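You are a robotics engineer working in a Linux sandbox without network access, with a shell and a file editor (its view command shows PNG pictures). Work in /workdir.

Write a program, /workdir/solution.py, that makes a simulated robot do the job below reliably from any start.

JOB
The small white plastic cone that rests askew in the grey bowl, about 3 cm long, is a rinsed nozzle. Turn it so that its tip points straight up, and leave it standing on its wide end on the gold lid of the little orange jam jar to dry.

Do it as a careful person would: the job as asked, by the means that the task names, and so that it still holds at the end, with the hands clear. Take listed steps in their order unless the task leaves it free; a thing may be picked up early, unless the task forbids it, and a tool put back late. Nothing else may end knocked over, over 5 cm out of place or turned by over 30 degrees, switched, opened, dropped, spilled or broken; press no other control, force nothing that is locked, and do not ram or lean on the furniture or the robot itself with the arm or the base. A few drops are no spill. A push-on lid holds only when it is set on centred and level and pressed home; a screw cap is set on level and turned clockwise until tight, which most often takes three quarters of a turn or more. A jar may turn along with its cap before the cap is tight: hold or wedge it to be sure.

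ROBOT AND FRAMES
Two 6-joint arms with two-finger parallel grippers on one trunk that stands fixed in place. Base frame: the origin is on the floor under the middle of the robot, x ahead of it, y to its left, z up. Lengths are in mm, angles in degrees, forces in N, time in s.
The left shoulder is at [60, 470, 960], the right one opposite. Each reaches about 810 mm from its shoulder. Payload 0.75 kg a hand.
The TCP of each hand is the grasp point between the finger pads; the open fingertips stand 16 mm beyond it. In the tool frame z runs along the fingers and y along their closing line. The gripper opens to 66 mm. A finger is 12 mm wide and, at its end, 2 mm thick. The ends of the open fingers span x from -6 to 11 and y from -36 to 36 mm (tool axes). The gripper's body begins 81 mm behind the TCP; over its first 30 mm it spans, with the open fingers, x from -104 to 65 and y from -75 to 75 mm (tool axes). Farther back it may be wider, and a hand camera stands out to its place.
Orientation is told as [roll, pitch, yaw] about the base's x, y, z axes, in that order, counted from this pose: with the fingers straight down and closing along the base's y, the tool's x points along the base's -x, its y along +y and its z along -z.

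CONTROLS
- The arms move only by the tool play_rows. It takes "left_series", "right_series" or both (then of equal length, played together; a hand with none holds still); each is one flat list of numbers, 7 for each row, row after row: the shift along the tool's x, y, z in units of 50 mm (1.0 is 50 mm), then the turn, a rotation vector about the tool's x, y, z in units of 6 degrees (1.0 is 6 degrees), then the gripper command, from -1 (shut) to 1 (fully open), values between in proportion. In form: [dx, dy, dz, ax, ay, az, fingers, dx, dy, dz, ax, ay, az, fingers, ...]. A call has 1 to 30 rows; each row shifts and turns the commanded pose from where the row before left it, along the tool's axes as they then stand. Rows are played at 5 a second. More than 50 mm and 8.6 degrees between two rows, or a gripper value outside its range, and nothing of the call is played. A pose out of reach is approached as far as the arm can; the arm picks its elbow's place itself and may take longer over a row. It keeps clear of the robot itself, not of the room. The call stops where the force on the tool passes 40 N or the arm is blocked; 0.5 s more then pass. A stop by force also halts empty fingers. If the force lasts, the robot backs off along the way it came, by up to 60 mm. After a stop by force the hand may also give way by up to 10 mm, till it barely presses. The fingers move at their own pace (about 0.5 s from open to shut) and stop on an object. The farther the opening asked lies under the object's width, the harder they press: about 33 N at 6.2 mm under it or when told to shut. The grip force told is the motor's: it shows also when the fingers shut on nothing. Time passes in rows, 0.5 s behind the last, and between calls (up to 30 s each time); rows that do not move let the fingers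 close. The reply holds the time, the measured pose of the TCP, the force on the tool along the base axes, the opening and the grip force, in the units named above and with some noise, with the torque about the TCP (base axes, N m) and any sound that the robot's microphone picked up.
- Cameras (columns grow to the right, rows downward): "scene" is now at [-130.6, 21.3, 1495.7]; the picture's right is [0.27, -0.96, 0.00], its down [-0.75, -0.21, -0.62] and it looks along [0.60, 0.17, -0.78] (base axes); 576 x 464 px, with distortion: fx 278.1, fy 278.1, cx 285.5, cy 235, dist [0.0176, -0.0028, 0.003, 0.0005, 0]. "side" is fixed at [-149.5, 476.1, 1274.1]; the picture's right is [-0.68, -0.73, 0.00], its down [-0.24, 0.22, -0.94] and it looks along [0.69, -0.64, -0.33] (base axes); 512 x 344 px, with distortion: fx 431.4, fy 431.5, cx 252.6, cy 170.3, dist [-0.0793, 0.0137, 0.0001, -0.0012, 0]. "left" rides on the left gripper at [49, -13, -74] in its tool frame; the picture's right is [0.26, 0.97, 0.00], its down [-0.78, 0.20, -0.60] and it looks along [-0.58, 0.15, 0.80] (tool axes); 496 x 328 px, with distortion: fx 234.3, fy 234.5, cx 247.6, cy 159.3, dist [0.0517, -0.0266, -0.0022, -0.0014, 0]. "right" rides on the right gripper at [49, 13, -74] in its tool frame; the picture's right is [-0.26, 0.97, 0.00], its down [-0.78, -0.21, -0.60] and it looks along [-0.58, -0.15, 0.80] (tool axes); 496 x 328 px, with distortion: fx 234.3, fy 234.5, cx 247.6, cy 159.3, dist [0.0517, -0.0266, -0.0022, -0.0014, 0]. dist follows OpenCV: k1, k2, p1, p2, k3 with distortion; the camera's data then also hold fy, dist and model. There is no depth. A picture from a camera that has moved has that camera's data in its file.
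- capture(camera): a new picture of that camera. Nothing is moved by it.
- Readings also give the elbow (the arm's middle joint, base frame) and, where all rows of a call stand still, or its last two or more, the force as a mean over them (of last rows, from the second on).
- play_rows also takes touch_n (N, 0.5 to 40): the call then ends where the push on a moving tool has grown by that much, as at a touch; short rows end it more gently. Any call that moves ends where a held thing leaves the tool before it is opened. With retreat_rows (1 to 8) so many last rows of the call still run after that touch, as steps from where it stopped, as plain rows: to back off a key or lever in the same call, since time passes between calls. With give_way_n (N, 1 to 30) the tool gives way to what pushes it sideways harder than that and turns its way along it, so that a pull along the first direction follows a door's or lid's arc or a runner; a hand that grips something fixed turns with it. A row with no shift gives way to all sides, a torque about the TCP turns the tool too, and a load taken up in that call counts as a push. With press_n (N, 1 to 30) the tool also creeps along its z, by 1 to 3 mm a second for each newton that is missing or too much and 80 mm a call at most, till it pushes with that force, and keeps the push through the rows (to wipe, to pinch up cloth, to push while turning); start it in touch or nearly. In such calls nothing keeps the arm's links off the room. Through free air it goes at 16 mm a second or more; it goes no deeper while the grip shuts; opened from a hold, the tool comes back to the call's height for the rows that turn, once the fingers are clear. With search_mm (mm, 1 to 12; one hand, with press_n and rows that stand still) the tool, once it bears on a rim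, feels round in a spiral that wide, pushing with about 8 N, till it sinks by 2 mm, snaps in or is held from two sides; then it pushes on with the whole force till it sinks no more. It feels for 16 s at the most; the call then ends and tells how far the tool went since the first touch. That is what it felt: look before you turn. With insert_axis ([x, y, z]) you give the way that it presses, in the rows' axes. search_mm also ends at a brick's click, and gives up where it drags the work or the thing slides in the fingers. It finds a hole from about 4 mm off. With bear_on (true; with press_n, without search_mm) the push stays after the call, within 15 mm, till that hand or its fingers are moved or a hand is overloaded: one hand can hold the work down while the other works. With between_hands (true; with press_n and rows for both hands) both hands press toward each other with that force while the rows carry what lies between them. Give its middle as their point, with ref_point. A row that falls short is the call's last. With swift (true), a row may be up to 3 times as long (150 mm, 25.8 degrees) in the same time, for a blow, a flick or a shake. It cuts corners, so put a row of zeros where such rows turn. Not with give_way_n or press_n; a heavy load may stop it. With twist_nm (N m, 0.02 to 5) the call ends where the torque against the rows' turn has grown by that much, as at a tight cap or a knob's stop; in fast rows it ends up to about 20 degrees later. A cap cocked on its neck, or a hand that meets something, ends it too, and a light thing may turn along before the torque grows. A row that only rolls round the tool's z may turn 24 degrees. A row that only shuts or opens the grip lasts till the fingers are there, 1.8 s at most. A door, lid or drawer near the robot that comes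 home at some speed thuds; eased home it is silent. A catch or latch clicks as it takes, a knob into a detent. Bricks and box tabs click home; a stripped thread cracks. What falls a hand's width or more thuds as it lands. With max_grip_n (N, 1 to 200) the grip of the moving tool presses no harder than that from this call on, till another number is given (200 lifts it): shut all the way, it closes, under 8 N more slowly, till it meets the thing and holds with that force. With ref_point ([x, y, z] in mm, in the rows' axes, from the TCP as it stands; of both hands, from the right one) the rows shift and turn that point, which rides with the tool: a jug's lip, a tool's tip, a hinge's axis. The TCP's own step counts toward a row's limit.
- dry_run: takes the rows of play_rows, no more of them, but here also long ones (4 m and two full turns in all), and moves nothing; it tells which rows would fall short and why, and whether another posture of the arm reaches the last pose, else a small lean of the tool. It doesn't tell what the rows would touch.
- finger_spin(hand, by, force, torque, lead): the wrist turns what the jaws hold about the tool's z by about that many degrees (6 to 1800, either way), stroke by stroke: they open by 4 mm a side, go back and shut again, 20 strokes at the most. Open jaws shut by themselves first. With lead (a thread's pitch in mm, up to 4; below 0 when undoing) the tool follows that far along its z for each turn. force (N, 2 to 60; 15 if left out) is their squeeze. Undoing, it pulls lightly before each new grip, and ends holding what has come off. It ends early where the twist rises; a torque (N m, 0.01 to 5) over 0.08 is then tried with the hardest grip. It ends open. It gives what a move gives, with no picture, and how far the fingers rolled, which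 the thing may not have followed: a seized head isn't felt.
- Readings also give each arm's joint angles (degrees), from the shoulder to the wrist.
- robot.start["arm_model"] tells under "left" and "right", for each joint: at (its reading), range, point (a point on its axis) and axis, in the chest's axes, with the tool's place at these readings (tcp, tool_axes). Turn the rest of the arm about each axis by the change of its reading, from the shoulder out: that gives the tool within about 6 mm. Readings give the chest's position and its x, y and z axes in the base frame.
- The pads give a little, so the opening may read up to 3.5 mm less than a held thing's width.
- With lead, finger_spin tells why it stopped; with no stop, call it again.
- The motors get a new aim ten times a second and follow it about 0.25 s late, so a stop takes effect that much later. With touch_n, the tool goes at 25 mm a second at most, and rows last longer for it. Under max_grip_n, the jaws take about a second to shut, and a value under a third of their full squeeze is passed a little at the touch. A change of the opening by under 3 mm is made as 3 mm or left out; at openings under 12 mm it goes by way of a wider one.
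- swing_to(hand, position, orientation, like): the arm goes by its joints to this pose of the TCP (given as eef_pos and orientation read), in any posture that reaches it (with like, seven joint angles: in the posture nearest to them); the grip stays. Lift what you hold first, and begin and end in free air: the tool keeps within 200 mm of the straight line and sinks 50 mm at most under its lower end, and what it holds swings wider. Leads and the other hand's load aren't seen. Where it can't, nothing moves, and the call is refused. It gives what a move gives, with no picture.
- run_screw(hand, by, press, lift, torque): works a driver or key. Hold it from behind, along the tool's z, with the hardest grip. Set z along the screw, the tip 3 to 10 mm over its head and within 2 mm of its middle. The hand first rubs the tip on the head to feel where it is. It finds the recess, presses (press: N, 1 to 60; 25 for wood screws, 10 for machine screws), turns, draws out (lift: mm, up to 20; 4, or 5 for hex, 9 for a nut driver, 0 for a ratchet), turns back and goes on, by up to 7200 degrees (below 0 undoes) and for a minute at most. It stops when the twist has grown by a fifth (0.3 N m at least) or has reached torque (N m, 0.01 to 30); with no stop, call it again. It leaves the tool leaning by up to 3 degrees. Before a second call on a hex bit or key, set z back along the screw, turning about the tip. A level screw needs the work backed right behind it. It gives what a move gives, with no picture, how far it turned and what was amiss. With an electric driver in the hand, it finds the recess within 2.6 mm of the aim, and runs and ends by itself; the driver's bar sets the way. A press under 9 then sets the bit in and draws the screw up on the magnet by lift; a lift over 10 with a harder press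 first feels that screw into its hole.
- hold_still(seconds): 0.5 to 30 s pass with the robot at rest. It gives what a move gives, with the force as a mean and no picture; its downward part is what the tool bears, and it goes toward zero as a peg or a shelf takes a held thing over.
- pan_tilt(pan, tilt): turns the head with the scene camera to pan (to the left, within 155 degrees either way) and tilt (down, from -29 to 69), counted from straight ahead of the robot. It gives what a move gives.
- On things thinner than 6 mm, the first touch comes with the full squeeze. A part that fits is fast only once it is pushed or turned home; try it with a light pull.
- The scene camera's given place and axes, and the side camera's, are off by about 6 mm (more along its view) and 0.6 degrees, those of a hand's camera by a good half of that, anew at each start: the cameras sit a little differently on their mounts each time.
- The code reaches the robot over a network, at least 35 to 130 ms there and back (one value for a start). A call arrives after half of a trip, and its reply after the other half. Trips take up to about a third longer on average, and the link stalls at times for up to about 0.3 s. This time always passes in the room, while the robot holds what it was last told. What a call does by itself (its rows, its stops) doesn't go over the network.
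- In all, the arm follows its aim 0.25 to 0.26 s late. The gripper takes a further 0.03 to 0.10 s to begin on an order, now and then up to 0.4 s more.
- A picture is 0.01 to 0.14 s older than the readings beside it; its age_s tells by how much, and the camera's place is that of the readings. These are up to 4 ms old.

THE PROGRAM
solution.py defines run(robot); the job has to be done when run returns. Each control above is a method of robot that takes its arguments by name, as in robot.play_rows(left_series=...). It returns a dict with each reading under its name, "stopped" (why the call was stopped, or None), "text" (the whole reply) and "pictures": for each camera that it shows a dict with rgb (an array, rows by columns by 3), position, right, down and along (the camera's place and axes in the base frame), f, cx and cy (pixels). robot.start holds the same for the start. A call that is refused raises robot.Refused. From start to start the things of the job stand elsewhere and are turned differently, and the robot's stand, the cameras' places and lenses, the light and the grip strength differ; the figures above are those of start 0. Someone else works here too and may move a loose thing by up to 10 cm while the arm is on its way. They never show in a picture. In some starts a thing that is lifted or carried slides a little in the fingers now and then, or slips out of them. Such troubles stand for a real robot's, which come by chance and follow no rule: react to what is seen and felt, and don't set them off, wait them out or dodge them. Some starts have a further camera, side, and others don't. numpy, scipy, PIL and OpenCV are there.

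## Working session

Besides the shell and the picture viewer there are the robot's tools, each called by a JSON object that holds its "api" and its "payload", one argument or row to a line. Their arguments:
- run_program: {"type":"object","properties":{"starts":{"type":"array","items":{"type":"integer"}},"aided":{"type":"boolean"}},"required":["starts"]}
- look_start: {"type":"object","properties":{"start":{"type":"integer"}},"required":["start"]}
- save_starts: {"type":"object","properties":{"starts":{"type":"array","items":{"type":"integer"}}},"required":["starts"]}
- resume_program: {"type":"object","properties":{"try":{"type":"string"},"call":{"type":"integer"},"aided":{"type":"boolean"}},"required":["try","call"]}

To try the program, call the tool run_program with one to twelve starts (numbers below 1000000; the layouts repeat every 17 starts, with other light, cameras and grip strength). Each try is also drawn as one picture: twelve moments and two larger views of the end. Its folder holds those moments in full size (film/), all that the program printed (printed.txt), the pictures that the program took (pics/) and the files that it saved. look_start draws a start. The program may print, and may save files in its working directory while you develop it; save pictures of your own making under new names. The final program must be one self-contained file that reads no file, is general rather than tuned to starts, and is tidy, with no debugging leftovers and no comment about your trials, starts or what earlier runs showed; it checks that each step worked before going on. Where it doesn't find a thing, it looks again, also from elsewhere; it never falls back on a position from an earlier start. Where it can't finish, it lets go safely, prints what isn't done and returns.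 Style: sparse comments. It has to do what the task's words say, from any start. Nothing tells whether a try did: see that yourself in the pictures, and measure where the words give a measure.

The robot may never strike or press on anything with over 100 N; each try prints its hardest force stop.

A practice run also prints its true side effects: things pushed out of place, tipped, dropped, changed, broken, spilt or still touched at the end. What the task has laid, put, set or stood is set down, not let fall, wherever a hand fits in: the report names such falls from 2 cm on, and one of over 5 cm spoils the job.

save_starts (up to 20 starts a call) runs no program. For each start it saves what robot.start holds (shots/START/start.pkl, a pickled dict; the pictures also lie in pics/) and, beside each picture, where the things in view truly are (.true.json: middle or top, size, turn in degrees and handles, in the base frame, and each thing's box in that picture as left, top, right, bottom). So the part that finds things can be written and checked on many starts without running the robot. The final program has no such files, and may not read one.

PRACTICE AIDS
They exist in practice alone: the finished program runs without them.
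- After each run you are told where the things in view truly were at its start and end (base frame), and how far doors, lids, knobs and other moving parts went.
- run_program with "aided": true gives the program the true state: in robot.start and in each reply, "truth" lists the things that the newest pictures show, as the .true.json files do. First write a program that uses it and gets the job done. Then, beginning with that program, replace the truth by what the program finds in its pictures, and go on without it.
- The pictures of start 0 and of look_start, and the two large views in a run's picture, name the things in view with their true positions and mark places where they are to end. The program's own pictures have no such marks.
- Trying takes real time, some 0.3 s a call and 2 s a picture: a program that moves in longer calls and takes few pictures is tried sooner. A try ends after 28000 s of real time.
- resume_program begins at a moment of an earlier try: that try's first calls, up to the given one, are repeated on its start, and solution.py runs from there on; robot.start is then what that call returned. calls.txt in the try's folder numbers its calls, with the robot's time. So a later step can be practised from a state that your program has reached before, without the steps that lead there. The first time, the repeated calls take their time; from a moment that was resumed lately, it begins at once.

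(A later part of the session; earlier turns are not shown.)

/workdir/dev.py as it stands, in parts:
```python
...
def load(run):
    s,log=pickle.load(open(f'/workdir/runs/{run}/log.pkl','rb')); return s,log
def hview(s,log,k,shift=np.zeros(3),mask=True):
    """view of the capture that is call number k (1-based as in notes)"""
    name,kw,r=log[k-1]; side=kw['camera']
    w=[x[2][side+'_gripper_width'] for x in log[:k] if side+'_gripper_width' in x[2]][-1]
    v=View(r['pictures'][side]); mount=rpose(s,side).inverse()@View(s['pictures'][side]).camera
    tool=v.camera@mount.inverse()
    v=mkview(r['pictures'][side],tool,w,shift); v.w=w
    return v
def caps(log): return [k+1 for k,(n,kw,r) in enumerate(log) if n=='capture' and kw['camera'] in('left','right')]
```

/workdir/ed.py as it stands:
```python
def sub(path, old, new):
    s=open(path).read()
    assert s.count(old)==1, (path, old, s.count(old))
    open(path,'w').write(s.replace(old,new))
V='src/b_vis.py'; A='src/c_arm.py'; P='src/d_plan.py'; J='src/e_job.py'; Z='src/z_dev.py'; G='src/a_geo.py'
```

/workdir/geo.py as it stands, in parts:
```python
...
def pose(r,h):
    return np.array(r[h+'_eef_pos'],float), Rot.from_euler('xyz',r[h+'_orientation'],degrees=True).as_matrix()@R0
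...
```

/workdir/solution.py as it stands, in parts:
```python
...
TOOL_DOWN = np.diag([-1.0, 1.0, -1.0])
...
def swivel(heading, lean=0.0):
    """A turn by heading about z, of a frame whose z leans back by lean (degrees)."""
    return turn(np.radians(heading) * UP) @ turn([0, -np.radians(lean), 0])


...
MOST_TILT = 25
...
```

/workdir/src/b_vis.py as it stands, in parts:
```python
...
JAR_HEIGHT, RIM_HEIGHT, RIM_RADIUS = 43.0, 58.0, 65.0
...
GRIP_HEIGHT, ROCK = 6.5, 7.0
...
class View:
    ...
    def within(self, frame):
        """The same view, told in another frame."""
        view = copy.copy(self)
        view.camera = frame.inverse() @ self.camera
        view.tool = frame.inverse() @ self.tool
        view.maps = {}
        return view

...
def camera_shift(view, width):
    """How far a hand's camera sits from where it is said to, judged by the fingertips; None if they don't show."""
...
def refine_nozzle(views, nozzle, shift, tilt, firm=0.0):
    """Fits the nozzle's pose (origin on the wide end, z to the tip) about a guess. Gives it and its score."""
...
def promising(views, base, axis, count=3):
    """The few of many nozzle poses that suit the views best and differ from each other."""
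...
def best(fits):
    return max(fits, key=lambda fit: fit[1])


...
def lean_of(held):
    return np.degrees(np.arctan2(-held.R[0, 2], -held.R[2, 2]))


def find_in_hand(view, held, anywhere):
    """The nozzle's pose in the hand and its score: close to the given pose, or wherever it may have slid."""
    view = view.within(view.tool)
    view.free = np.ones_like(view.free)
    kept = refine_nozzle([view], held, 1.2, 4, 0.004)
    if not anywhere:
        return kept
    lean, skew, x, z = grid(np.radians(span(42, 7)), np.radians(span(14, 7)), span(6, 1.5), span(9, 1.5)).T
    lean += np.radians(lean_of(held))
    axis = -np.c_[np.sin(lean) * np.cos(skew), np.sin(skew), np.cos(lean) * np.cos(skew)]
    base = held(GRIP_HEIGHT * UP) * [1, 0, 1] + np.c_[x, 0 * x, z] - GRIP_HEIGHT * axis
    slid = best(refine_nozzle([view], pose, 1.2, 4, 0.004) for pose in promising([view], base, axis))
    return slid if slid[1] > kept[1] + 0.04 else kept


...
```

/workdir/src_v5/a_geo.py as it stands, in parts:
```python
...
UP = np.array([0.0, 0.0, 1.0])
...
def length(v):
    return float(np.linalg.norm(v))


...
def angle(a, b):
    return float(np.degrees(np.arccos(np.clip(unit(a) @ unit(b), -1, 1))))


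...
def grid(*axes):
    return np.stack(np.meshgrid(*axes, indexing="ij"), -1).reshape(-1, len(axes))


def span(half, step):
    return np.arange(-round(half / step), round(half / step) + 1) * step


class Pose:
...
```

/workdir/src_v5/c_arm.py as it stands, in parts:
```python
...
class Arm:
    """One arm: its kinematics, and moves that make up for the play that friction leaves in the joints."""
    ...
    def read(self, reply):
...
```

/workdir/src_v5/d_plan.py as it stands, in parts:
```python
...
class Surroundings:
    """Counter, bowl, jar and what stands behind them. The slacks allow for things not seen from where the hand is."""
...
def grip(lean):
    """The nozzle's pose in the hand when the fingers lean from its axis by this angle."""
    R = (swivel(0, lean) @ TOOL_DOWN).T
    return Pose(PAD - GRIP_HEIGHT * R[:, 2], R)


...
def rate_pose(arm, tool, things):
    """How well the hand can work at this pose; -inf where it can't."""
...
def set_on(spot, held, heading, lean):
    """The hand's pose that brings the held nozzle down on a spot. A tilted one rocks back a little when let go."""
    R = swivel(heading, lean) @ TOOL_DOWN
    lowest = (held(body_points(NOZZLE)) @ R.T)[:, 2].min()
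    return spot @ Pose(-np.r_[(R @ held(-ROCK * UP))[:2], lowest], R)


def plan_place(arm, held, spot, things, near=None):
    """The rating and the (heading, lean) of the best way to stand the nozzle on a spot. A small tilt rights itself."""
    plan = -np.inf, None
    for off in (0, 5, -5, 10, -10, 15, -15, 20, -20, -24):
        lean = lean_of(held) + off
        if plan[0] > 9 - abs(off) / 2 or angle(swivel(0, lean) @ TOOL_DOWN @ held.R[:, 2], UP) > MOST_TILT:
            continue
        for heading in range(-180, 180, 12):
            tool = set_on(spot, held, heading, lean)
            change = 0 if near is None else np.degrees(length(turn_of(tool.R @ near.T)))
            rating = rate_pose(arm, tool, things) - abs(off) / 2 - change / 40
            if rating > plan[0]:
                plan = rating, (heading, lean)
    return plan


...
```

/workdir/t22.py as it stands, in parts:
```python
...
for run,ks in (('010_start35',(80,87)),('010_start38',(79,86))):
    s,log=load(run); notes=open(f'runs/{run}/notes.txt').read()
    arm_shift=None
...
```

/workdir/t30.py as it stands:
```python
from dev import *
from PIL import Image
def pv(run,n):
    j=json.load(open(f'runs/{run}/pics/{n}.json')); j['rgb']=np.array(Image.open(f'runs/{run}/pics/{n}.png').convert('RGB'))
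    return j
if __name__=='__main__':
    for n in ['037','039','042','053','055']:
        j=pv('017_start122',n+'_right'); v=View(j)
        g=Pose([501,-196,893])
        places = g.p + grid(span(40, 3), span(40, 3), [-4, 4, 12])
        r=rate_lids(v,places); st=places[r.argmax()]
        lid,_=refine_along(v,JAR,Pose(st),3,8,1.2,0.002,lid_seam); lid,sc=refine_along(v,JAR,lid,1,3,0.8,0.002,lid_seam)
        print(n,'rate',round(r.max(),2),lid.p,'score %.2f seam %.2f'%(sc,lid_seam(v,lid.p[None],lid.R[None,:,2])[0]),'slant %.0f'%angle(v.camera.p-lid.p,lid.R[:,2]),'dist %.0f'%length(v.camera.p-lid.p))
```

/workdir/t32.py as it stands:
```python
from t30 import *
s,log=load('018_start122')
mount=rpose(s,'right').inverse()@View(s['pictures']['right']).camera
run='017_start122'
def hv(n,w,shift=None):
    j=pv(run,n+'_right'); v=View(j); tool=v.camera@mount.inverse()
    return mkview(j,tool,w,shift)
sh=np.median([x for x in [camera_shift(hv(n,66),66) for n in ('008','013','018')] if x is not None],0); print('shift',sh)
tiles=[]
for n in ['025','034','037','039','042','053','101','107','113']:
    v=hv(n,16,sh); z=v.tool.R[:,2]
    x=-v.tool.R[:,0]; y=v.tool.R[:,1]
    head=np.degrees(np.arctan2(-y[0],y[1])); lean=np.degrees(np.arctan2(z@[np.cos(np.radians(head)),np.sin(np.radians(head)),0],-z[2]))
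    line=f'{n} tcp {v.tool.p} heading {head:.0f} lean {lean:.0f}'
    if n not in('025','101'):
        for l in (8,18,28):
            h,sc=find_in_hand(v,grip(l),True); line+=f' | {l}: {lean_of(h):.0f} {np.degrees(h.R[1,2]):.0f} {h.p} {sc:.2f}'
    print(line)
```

```bash
cd /workdir && grep -h "scene\|rim" runs/018_start122/notes.txt | cut -c1-160 | head -5; cat > t33.py <<'E'
from t30 import *
s,log=load('018_start122')
class R: start=s
arm=Arm(R,'right')
lid=Pose([498.6,-199.6,891]); rim=Pose([460,-89,908])
for back in (620,610,600):
  things=Surroundings(lid@Pose(-JAR_HEIGHT*UP),rim,lid,back,12,0)
  for l in (-2,8,15,25):
    print(back,l,plan_place(arm,grip(l),lid,things))
things=Surroundings(lid@Pose(-JAR_HEIGHT*UP),rim,lid,610,12,0)
for lean in (-2,8,13,18):
    print(lean,[(h,round(float(r),1)) for h in range(-180,180,12) for r in [rate_pose(arm,set_on(lid,grip(-2),h,lean),things)] if r>-np.inf])
E
python t33.py
```

```text
[3] scene [array([468., -92., 908.])] [0.36, 0.22]
[3] scene [array([ 504., -204.,  893.])] [0.27, 0.16]
[6] rim [-4.87 -1.02 -2.48] [-1.99 -0.52]
[10] rim [-1.15  1.41 -1.68] [-1.9  -0.53]
[14] rim [ 1.02 -1.05  0.7 ] [-2.12 -0.53]
620 -2 (np.float64(5.08256569341699), (156, np.float64(-2.0)))
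620 8 (np.float64(6.89923494050689), (0, np.float64(8.0)))
620 15 (np.float64(8.926985765435278), (12, np.float64(14.999999999999998)))
620 25 (np.float64(8.973188221069613), (24, np.float64(25.000000000000004)))
610 -2 (np.float64(5.08256569341699), (156, np.float64(-2.0)))
610 8 (np.float64(6.89923494050689), (0, np.float64(8.0)))
610 15 (np.float64(8.926985765435278), (12, np.float64(14.999999999999998)))
610 25 (np.float64(8.973188221069613), (24, np.float64(25.000000000000004)))
600 -2 (np.float64(5.08256569341699), (156, np.float64(-2.0)))
600 8 (np.float64(6.89923494050689), (0, np.float64(8.0)))
600 15 (np.float64(8.926985765435278), (12, np.float64(14.999999999999998)))
600 25 (np.float64(8.973188221069613), (24, np.float64(25.000000000000004)))
-2 [(-180, 4.0), (-108, 2.4), (-96, 3.0), (-84, 3.3), (-72, 3.1), (-60, 3.3), (-48, 2.6), (48, 3.2), (60, 4.1), (72, 4.0), (84, 4.3), (96, 4.2), (108, 3.8), (120, 3.7), (132, 3.9), (144, 4.4), (156, 5.1), (168, 4.4)]
8 [(-108, 1.2), (-96, 2.6), (-84, 3.3), (-72, 3.4), (-60, 3.9), (-48, 4.6), (-36, 5.7), (-24, 6.0), (-12, 6.3), (0, 6.9), (12, 6.5), (24, 6.4), (36, 6.3), (48, 5.3), (60, 4.7), (72, 4.4), (84, 4.4), (96, 3.9), (108, 3.1), (120, 2.6), (132, 2.5), (144, 2.8), (156, 3.4), (168, 2.3)]
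13 [(-108, -0.9), (-96, 1.0), (-84, 2.7), (-72, 3.5), (-60, 4.1), (-48, 5.0), (-36, 6.2), (-24, 7.5), (-12, 8.7), (0, 8.8), (12, 8.9), (24, 8.0), (36, 6.8), (48, 5.8), (60, 5.0), (72, 4.5), (84, 4.4), (96, 3.8), (108, 2.7), (120, 2.1), (132, 1.8)]
18 [(-96, -0.5), (-84, 1.7), (-72, 3.6), (-60, 4.3), (-48, 5.3), (-36, 6.6), (-24, 8.0), (-12, 8.6), (0, 8.8), (12, 8.9), (24, 8.6), (36, 7.3), (48, 6.2), (60, 5.3), (72, 4.7), (84, 4.3), (96, 3.6), (108, 2.3)]
```

```bash
cd /workdir && cat >> t32.py <<'E'
print()
sh=np.median([x for x in [camera_shift(hv(n,w),w) for n,w in (('008',66),('013',66),('018',66),('023',28),('025',28))] if x is not None],0); print('shift',sh)
class R: start=s
arm=Arm(R,'right'); lid=Pose([498.6,-199.6,891]); rim=Pose([460,-89,908]); things=Surroundings(lid@Pose(-JAR_HEIGHT*UP),rim,lid,628,12,0)
h=grip(8)
for n in ['034','037','039','042','044','053']:
    h,sc=find_in_hand(hv(n,16,sh),h,True); print(n,h.p,round(lean_of(h)),round(sc,2),plan_place(arm,h,lid,things))
E
python t32.py | tail -8 | sed 's/np.float64//g'
```

```text
shift [ 3.5 -1.3 -5.6]
034 [ 0.7 -0.  18.9] -1 0.69 ((4.930623624975047), (156, (-0.7494007203470398)))
037 [ 0.9 -0.6 18.1] -2 0.67 ((5.031681743451714), (156, (-1.6177584539771976)))
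039 [ 0.7 -0.3 18. ] -3 0.72 ((4.862663325372351), (156, (-2.8155992334582316)))
042 [ 0.7 -0.5 18.3] -2 0.78 ((5.070237974640383), (156, (-1.9443915846042967)))
044 [ 0.7 -0.4 18.2] -2 0.72 ((5.091862359733069), (156, (-2.123709414165913)))
053 [ 1.9 -0.1  9.4] -39 0.73 (-inf, None)
```

```bash
cd /workdir && nproc && cat > t34.py <<'E'
from t30 import *
import glob,os,re
from multiprocessing import Pool
def both(view, held):
    view = view.within(view.tool); view.free = np.ones_like(view.free)
    kept = refine_nozzle([view], held, 1.2, 4, 0.004)
    lean, skew, x, z = grid(np.radians(span(42, 7)), np.radians(span(14, 7)), span(6, 1.5), span(9, 1.5)).T
    lean += np.radians(lean_of(held))
    axis = -np.c_[np.sin(lean) * np.cos(skew), np.sin(skew), np.cos(lean) * np.cos(skew)]
    base = held(GRIP_HEIGHT * UP) * [1, 0, 1] + np.c_[x, 0 * x, z] - GRIP_HEIGHT * axis
    return kept, best(refine_nozzle([view], pose, 1.2, 4, 0.004) for pose in promising([view], base, axis))
def work(run):
    cv2.setNumThreads(1)
    try: s,log=load(run)
    except Exception: return []
    out=[];held=None;shifts={'left':[],'right':[]}
    notes=open(f'runs/{run}/notes.txt').read().replace('np.float64','').replace('np.int64','').splitlines()
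    cs=caps(log); done=0
    for l in notes:
        m=re.match(r'\[(\d+)\] grip (\w+) \(\(?[^,]*, \(?(\d+)',l)
        if m: held=grip(float(m[3])); first=True; continue
        m=re.match(r'\[(\d+)\] held \[(.*?)\] (\S+) (\S+) (\S+)',l)
        if not m or held is None: continue
        k=int(m[1])
        if k not in cs: continue
        for c in cs:
            if done<c<k:
                side=log[c-1][1]['camera']
                if len(shifts[side])<5:
                    v=hview(s,log,c,None)
                    if v.w>25:
                        x=camera_shift(v,v.w)
                        if x is not None: shifts[side].append(x)
        done=k; side=log[k-1][1]['camera']
        v=hview(s,log,k,np.median(shifts[side],0) if shifts[side] else np.zeros(3))
        kept,slid=both(v,held)
        out.append((run,k,first,lean_of(held),lean_of(kept[0]),kept[0].p,kept[1],lean_of(slid[0]),slid[0].p,slid[1],angle(kept[0].R[:,2],slid[0].R[:,2]),length(kept[0](GRIP_HEIGHT*UP)-slid[0](GRIP_HEIGHT*UP))))
        first=False
        new=slid if slid[1]>kept[1]+0.04 else kept
        if new[1]>0.45: held=new[0]
    return out
if __name__=='__main__':
    runs=[os.path.basename(r) for r in sorted(glob.glob('runs/00[789]_*')+glob.glob('runs/01[0-38]_*'))]
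    with Pool(os.cpu_count()) as p: out=sum(p.map(work,runs),[])
    pickle.dump(out,open('held.pkl','wb'))
    print(len(out),'kept score pct',np.percentile([o[6] for o in out],[1,5,25,50,75]).round(2).tolist())
    for o in out:
        if o[9]>o[6]+0.02 and (o[10]>8 or o[11]>2): print(o[0],o[1],'first' if o[2] else '','was %.0f kept %.0f'%o[3:5],o[5],'%.2f slid %.0f'%o[6:8],o[8],'%.2f  d %.0f deg %.1f mm'%o[9:12])
E
OMP_NUM_THREADS=1 timeout 560 python t34.py
```

```text
2
```

```bash
cd /workdir && pkill -f t34.py; ls held.pkl 2>&1; cat > t35.py <<'E'
import time
from t34 import *
t=time.time(); o=work('018_start122'); print(len(o),time.time()-t)
E
OMP_NUM_THREADS=1 timeout 200 python t35.py; du -sh runs/012_start102/log.pkl; free -m
```

```text
ls: cannot access 'held.pkl': No such file or directory
5 2.1643731594085693
12M	runs/012_start102/log.pkl
               total        used        free      shared  buff/cache   available
Mem:            3984         373        3539          13         297        3611
Swap:              0           0           0
```

```bash
cd /workdir && sed -i 's/    with Pool(os.cpu_count()) as p: out=sum(p.map(work,runs),\[\])/    out=sum(map(work,runs),[])/' t34.py && OMP_NUM_THREADS=1 timeout 560 python t34.py
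```

```text
218 kept score pct [0.47, 0.54, 0.68, 0.73, 0.77]
009_start26 39  was 15 kept 13 [ 9.2 -0.3 24.4] 0.71 slid 16 [ 8.7  0.2 27.2] 0.74  d 4 deg 3.1 mm
010_start35 87  was 100 kept 97 [10.6  0.5 10.9] 0.47 slid 67 [ 9.5  0.7 11.3] 0.59  d 29 deg 3.0 mm
010_start38 86  was 92 kept 87 [ 6.5  0.6 12.9] 0.52 slid 127 [0.6 0.1 9.3] 0.65  d 42 deg 4.7 mm
010_start38 89  was 127 kept 127 [0.  0.3 9.7] 0.54 slid 88 [ 8.   0.5 10.8] 0.72  d 40 deg 7.3 mm
010_start39 89  was 38 kept 40 [ 8.   0.3 17.2] 0.54 slid 53 [11.5  0.9 14.7] 0.58  d 13 deg 2.8 mm
010_start39 98  was 52 kept 52 [10.6  0.2 19.2] 0.72 slid 37 [ 8.2 -0.1 19.8] 0.77  d 16 deg 1.4 mm
010_start39 147  was 40 kept 41 [10.2 -0.2 18.9] 0.50 slid 45 [11.6  0.3 23.2] 0.66  d 7 deg 4.8 mm
011_start36 83  was 77 kept 68 [ 5.7  0.9 17.6] 0.64 slid 68 [ 3.5  2.  22.3] 0.69  d 0 deg 5.3 mm
011_start36 87  was 68 kept 63 [ 3.7  2.1 23. ] 0.63 slid 62 [ 7.8  0.7 18.6] 0.67  d 1 deg 6.4 mm
011_start36 89  was 63 kept 62 [ 4.5  1.3 20.5] 0.64 slid 63 [ 8.2  0.5 17.8] 0.70  d 1 deg 4.5 mm
011_start38 87  was 95 kept 94 [ 9.3  1.4 11.8] 0.50 slid 66 [ 2.6 -0.6 17.9] 0.60  d 27 deg 7.2 mm
011_start41 69  was 98 kept 99 [7.5 0.  7. ] 0.46 slid 63 [ 3.8 -1.5 11.4] 0.60  d 37 deg 4.0 mm
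011_start41 73  was 63 kept 61 [ 1.5 -1.8 10.1] 0.47 slid 99 [ 7.6 -0.1  6.8] 0.70  d 40 deg 6.2 mm
011_start41 85  was 99 kept 99 [7.5 0.  7. ] 0.52 slid 63 [ 0.8  0.6 16.4] 0.62  d 37 deg 8.1 mm
011_start41 89  was 63 kept 56 [ 3.8  2.1 19.1] 0.54 slid 98 [ 7.9 -0.2  6.3] 0.70  d 44 deg 8.8 mm
011_start41 102  was 99 kept 98 [7.3 0.1 7.4] 0.54 slid 65 [7.7 0.7 9.7] 0.64  d 34 deg 1.7 mm
013_start42 86  was 80 kept 68 [ 6.4  0.6 18.7] 0.70 slid 65 [ 5.   1.6 21.9] 0.73  d 5 deg 3.3 mm
013_start43 85 first was 65 kept 67 [ 8.1  0.3 16.5] 0.50 slid 78 [ 6.4  2.  14.9] 0.73  d 14 deg 1.9 mm
013_start43 103  was 78 kept 70 [ 4.5  1.8 18.1] 0.47 slid 67 [ 2.5  0.7 24. ] 0.54  d 10 deg 5.9 mm
013_start46 69  was 76 kept 84 [ 6.3 -0.1 13.5] 0.46 slid 64 [ 1.7  0.2 17.3] 0.60  d 21 deg 4.5 mm
013_start47 71  was 96 kept 90 [ 8.5 -0.6 16.5] 0.57 slid 65 [ 2.2 -0.9 24.8] 0.63  d 25 deg 8.0 mm
018_start119 30  was 14 kept 15 [ 7.7  0.1 21. ] 0.63 slid 50 [10.9 -1.2 20.9] 0.66  d 38 deg 2.1 mm
018_start119 39  was 14 kept 19 [ 7.9  0.5 20.1] 0.62 slid 34 [ 9.1  0.4 20.3] 0.74  d 15 deg 1.0 mm
```

```bash
cd /workdir && cp -r src src_v6 && python - <<'E'
from ed import *
sub(V,'''    slid = best(refine_nozzle([view], pose, 1.2, 4, 0.004) for pose in promising([view], base, axis))
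    return slid if slid[1] > kept[1] + 0.04 else kept
''','''    slid = [refine_nozzle([view], pose, 1.2, 4, 0.004) for pose in promising([view], base, axis)]
    # Edges behind the nozzle can mimic a turned one, so a larger turn has to fit much better.
    rated = [score - 0.04 - 0.004 * angle(pose.R[:, 2], kept[0].R[:, 2]) for pose, score in slid]
    return slid[np.argmax(rated)] if max(rated) > kept[1] else kept
''')
sub(P,'''        lean = lean_of(held) + off
        if plan[0] > 9''','''        # With the fingers leaning the other way, the lid would hide the jar from the camera.
        lean = lean_of(held) + off
        if lean < 0:
            continue
        if plan[0] > 9''')
E
grep -n "def plan_place" -A20 src/d_plan.py; python t32.py | tail -7 | sed 's/np.float64//g'
```

```text
63:def plan_place(arm, held, spot, things, near=None):
64-    """The rating and the (heading, lean) of the best way to stand the nozzle on a spot. A small tilt rights itself."""
65-    plan = -np.inf, None
66-    for off in (0, 5, -5, 10, -10, 15, -15, 20, -20, -24):
67-        # With the fingers leaning the other way, the lid would hide the jar from the camera.
68-        lean = lean_of(held) + off
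69-        if lean < 0:
70-            continue
71-        if plan[0] > 9 - abs(off) / 2 or angle(swivel(0, lean) @ TOOL_DOWN @ held.R[:, 2], UP) > MOST_TILT:
72-            continue
73-        for heading in range(-180, 180, 12):
74-            tool = set_on(spot, held, heading, lean)
75-            change = 0 if near is None else np.degrees(length(turn_of(tool.R @ near.T)))
76-            rating = rate_pose(arm, tool, things) - abs(off) / 2 - change / 40
77-            if rating > plan[0]:
78-                plan = rating, (heading, lean)
79-    return plan
80-
81-
82-def sight(arm, tool, target, things):
83-    """How far the camera's line of sight to a target stays from the things."""
shift [ 3.5 -1.3 -5.6]
034 [ 0.7 -0.  18.9] -1 0.69 ((2.1280407506258188), (0, (9.25059927965296)))
037 [ 0.9 -0.6 18.1] -2 0.67 ((1.9668785264402011), (0, (8.382241546022803)))
039 [ 0.7 -0.3 18. ] -3 0.72 ((1.9701198967649205), (156, (2.1844007665417684)))
042 [ 0.7 -0.5 18.3] -2 0.78 ((1.9202122395134378), (60, (3.055608415395703)))
044 [ 0.7 -0.4 18.2] -2 0.72 ((1.9094383066638292), (60, (2.876290585834087)))
053 [ 1.3 -0.4 17.1] -2 0.69 ((1.4285534443323975), (0, (7.764484282327221)))
```

```bash
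cd /workdir && python - <<'E'
from ed import *
sub(P,'''        # With the fingers leaning the other way, the lid would hide the jar from the camera.
        lean = lean_of(held) + off
        if lean < 0:
            continue
        if plan[0] > 9 - abs(off) / 2 or angle(swivel(0, lean) @ TOOL_DOWN @ held.R[:, 2], UP) > MOST_TILT:
            continue
''','''        lean = lean_of(held) + off
        tilt = angle(swivel(0, lean) @ TOOL_DOWN @ held.R[:, 2], UP)
        # At a lean below zero the lid would hide the jar from the camera.
        if lean < 0 or tilt > MOST_TILT or plan[0] > 9 - abs(off) / 2:
            continue
''')
E
python final.py && cp solution.py solution_final_v2.py && diff solution_final_v1.py solution.py
```

```text
1247 lines
384,385c384,387
<     slid = best(refine_nozzle([view], pose, 1.2, 4, 0.004) for pose in promising([view], base, axis))
<     return slid if slid[1] > kept[1] + 0.04 else kept
---
>     slid = [refine_nozzle([view], pose, 1.2, 4, 0.004) for pose in promising([view], base, axis)]
>     # Edges behind the nozzle can mimic a turned one, so a larger turn has to fit much better.
>     rated = [score - 0.04 - 0.004 * angle(pose.R[:, 2], kept[0].R[:, 2]) for pose, score in slid]
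>     return slid[np.argmax(rated)] if max(rated) > kept[1] else kept
784c786,788
<         if plan[0] > 9 - abs(off) / 2 or angle(swivel(0, lean) @ TOOL_DOWN @ held.R[:, 2], UP) > MOST_TILT:
---
>         tilt = angle(swivel(0, lean) @ TOOL_DOWN @ held.R[:, 2], UP)
>         # At a lean below zero the lid would hide the jar from the camera.
>         if lean < 0 or tilt > MOST_TILT or plan[0] > 9 - abs(off) / 2:
```

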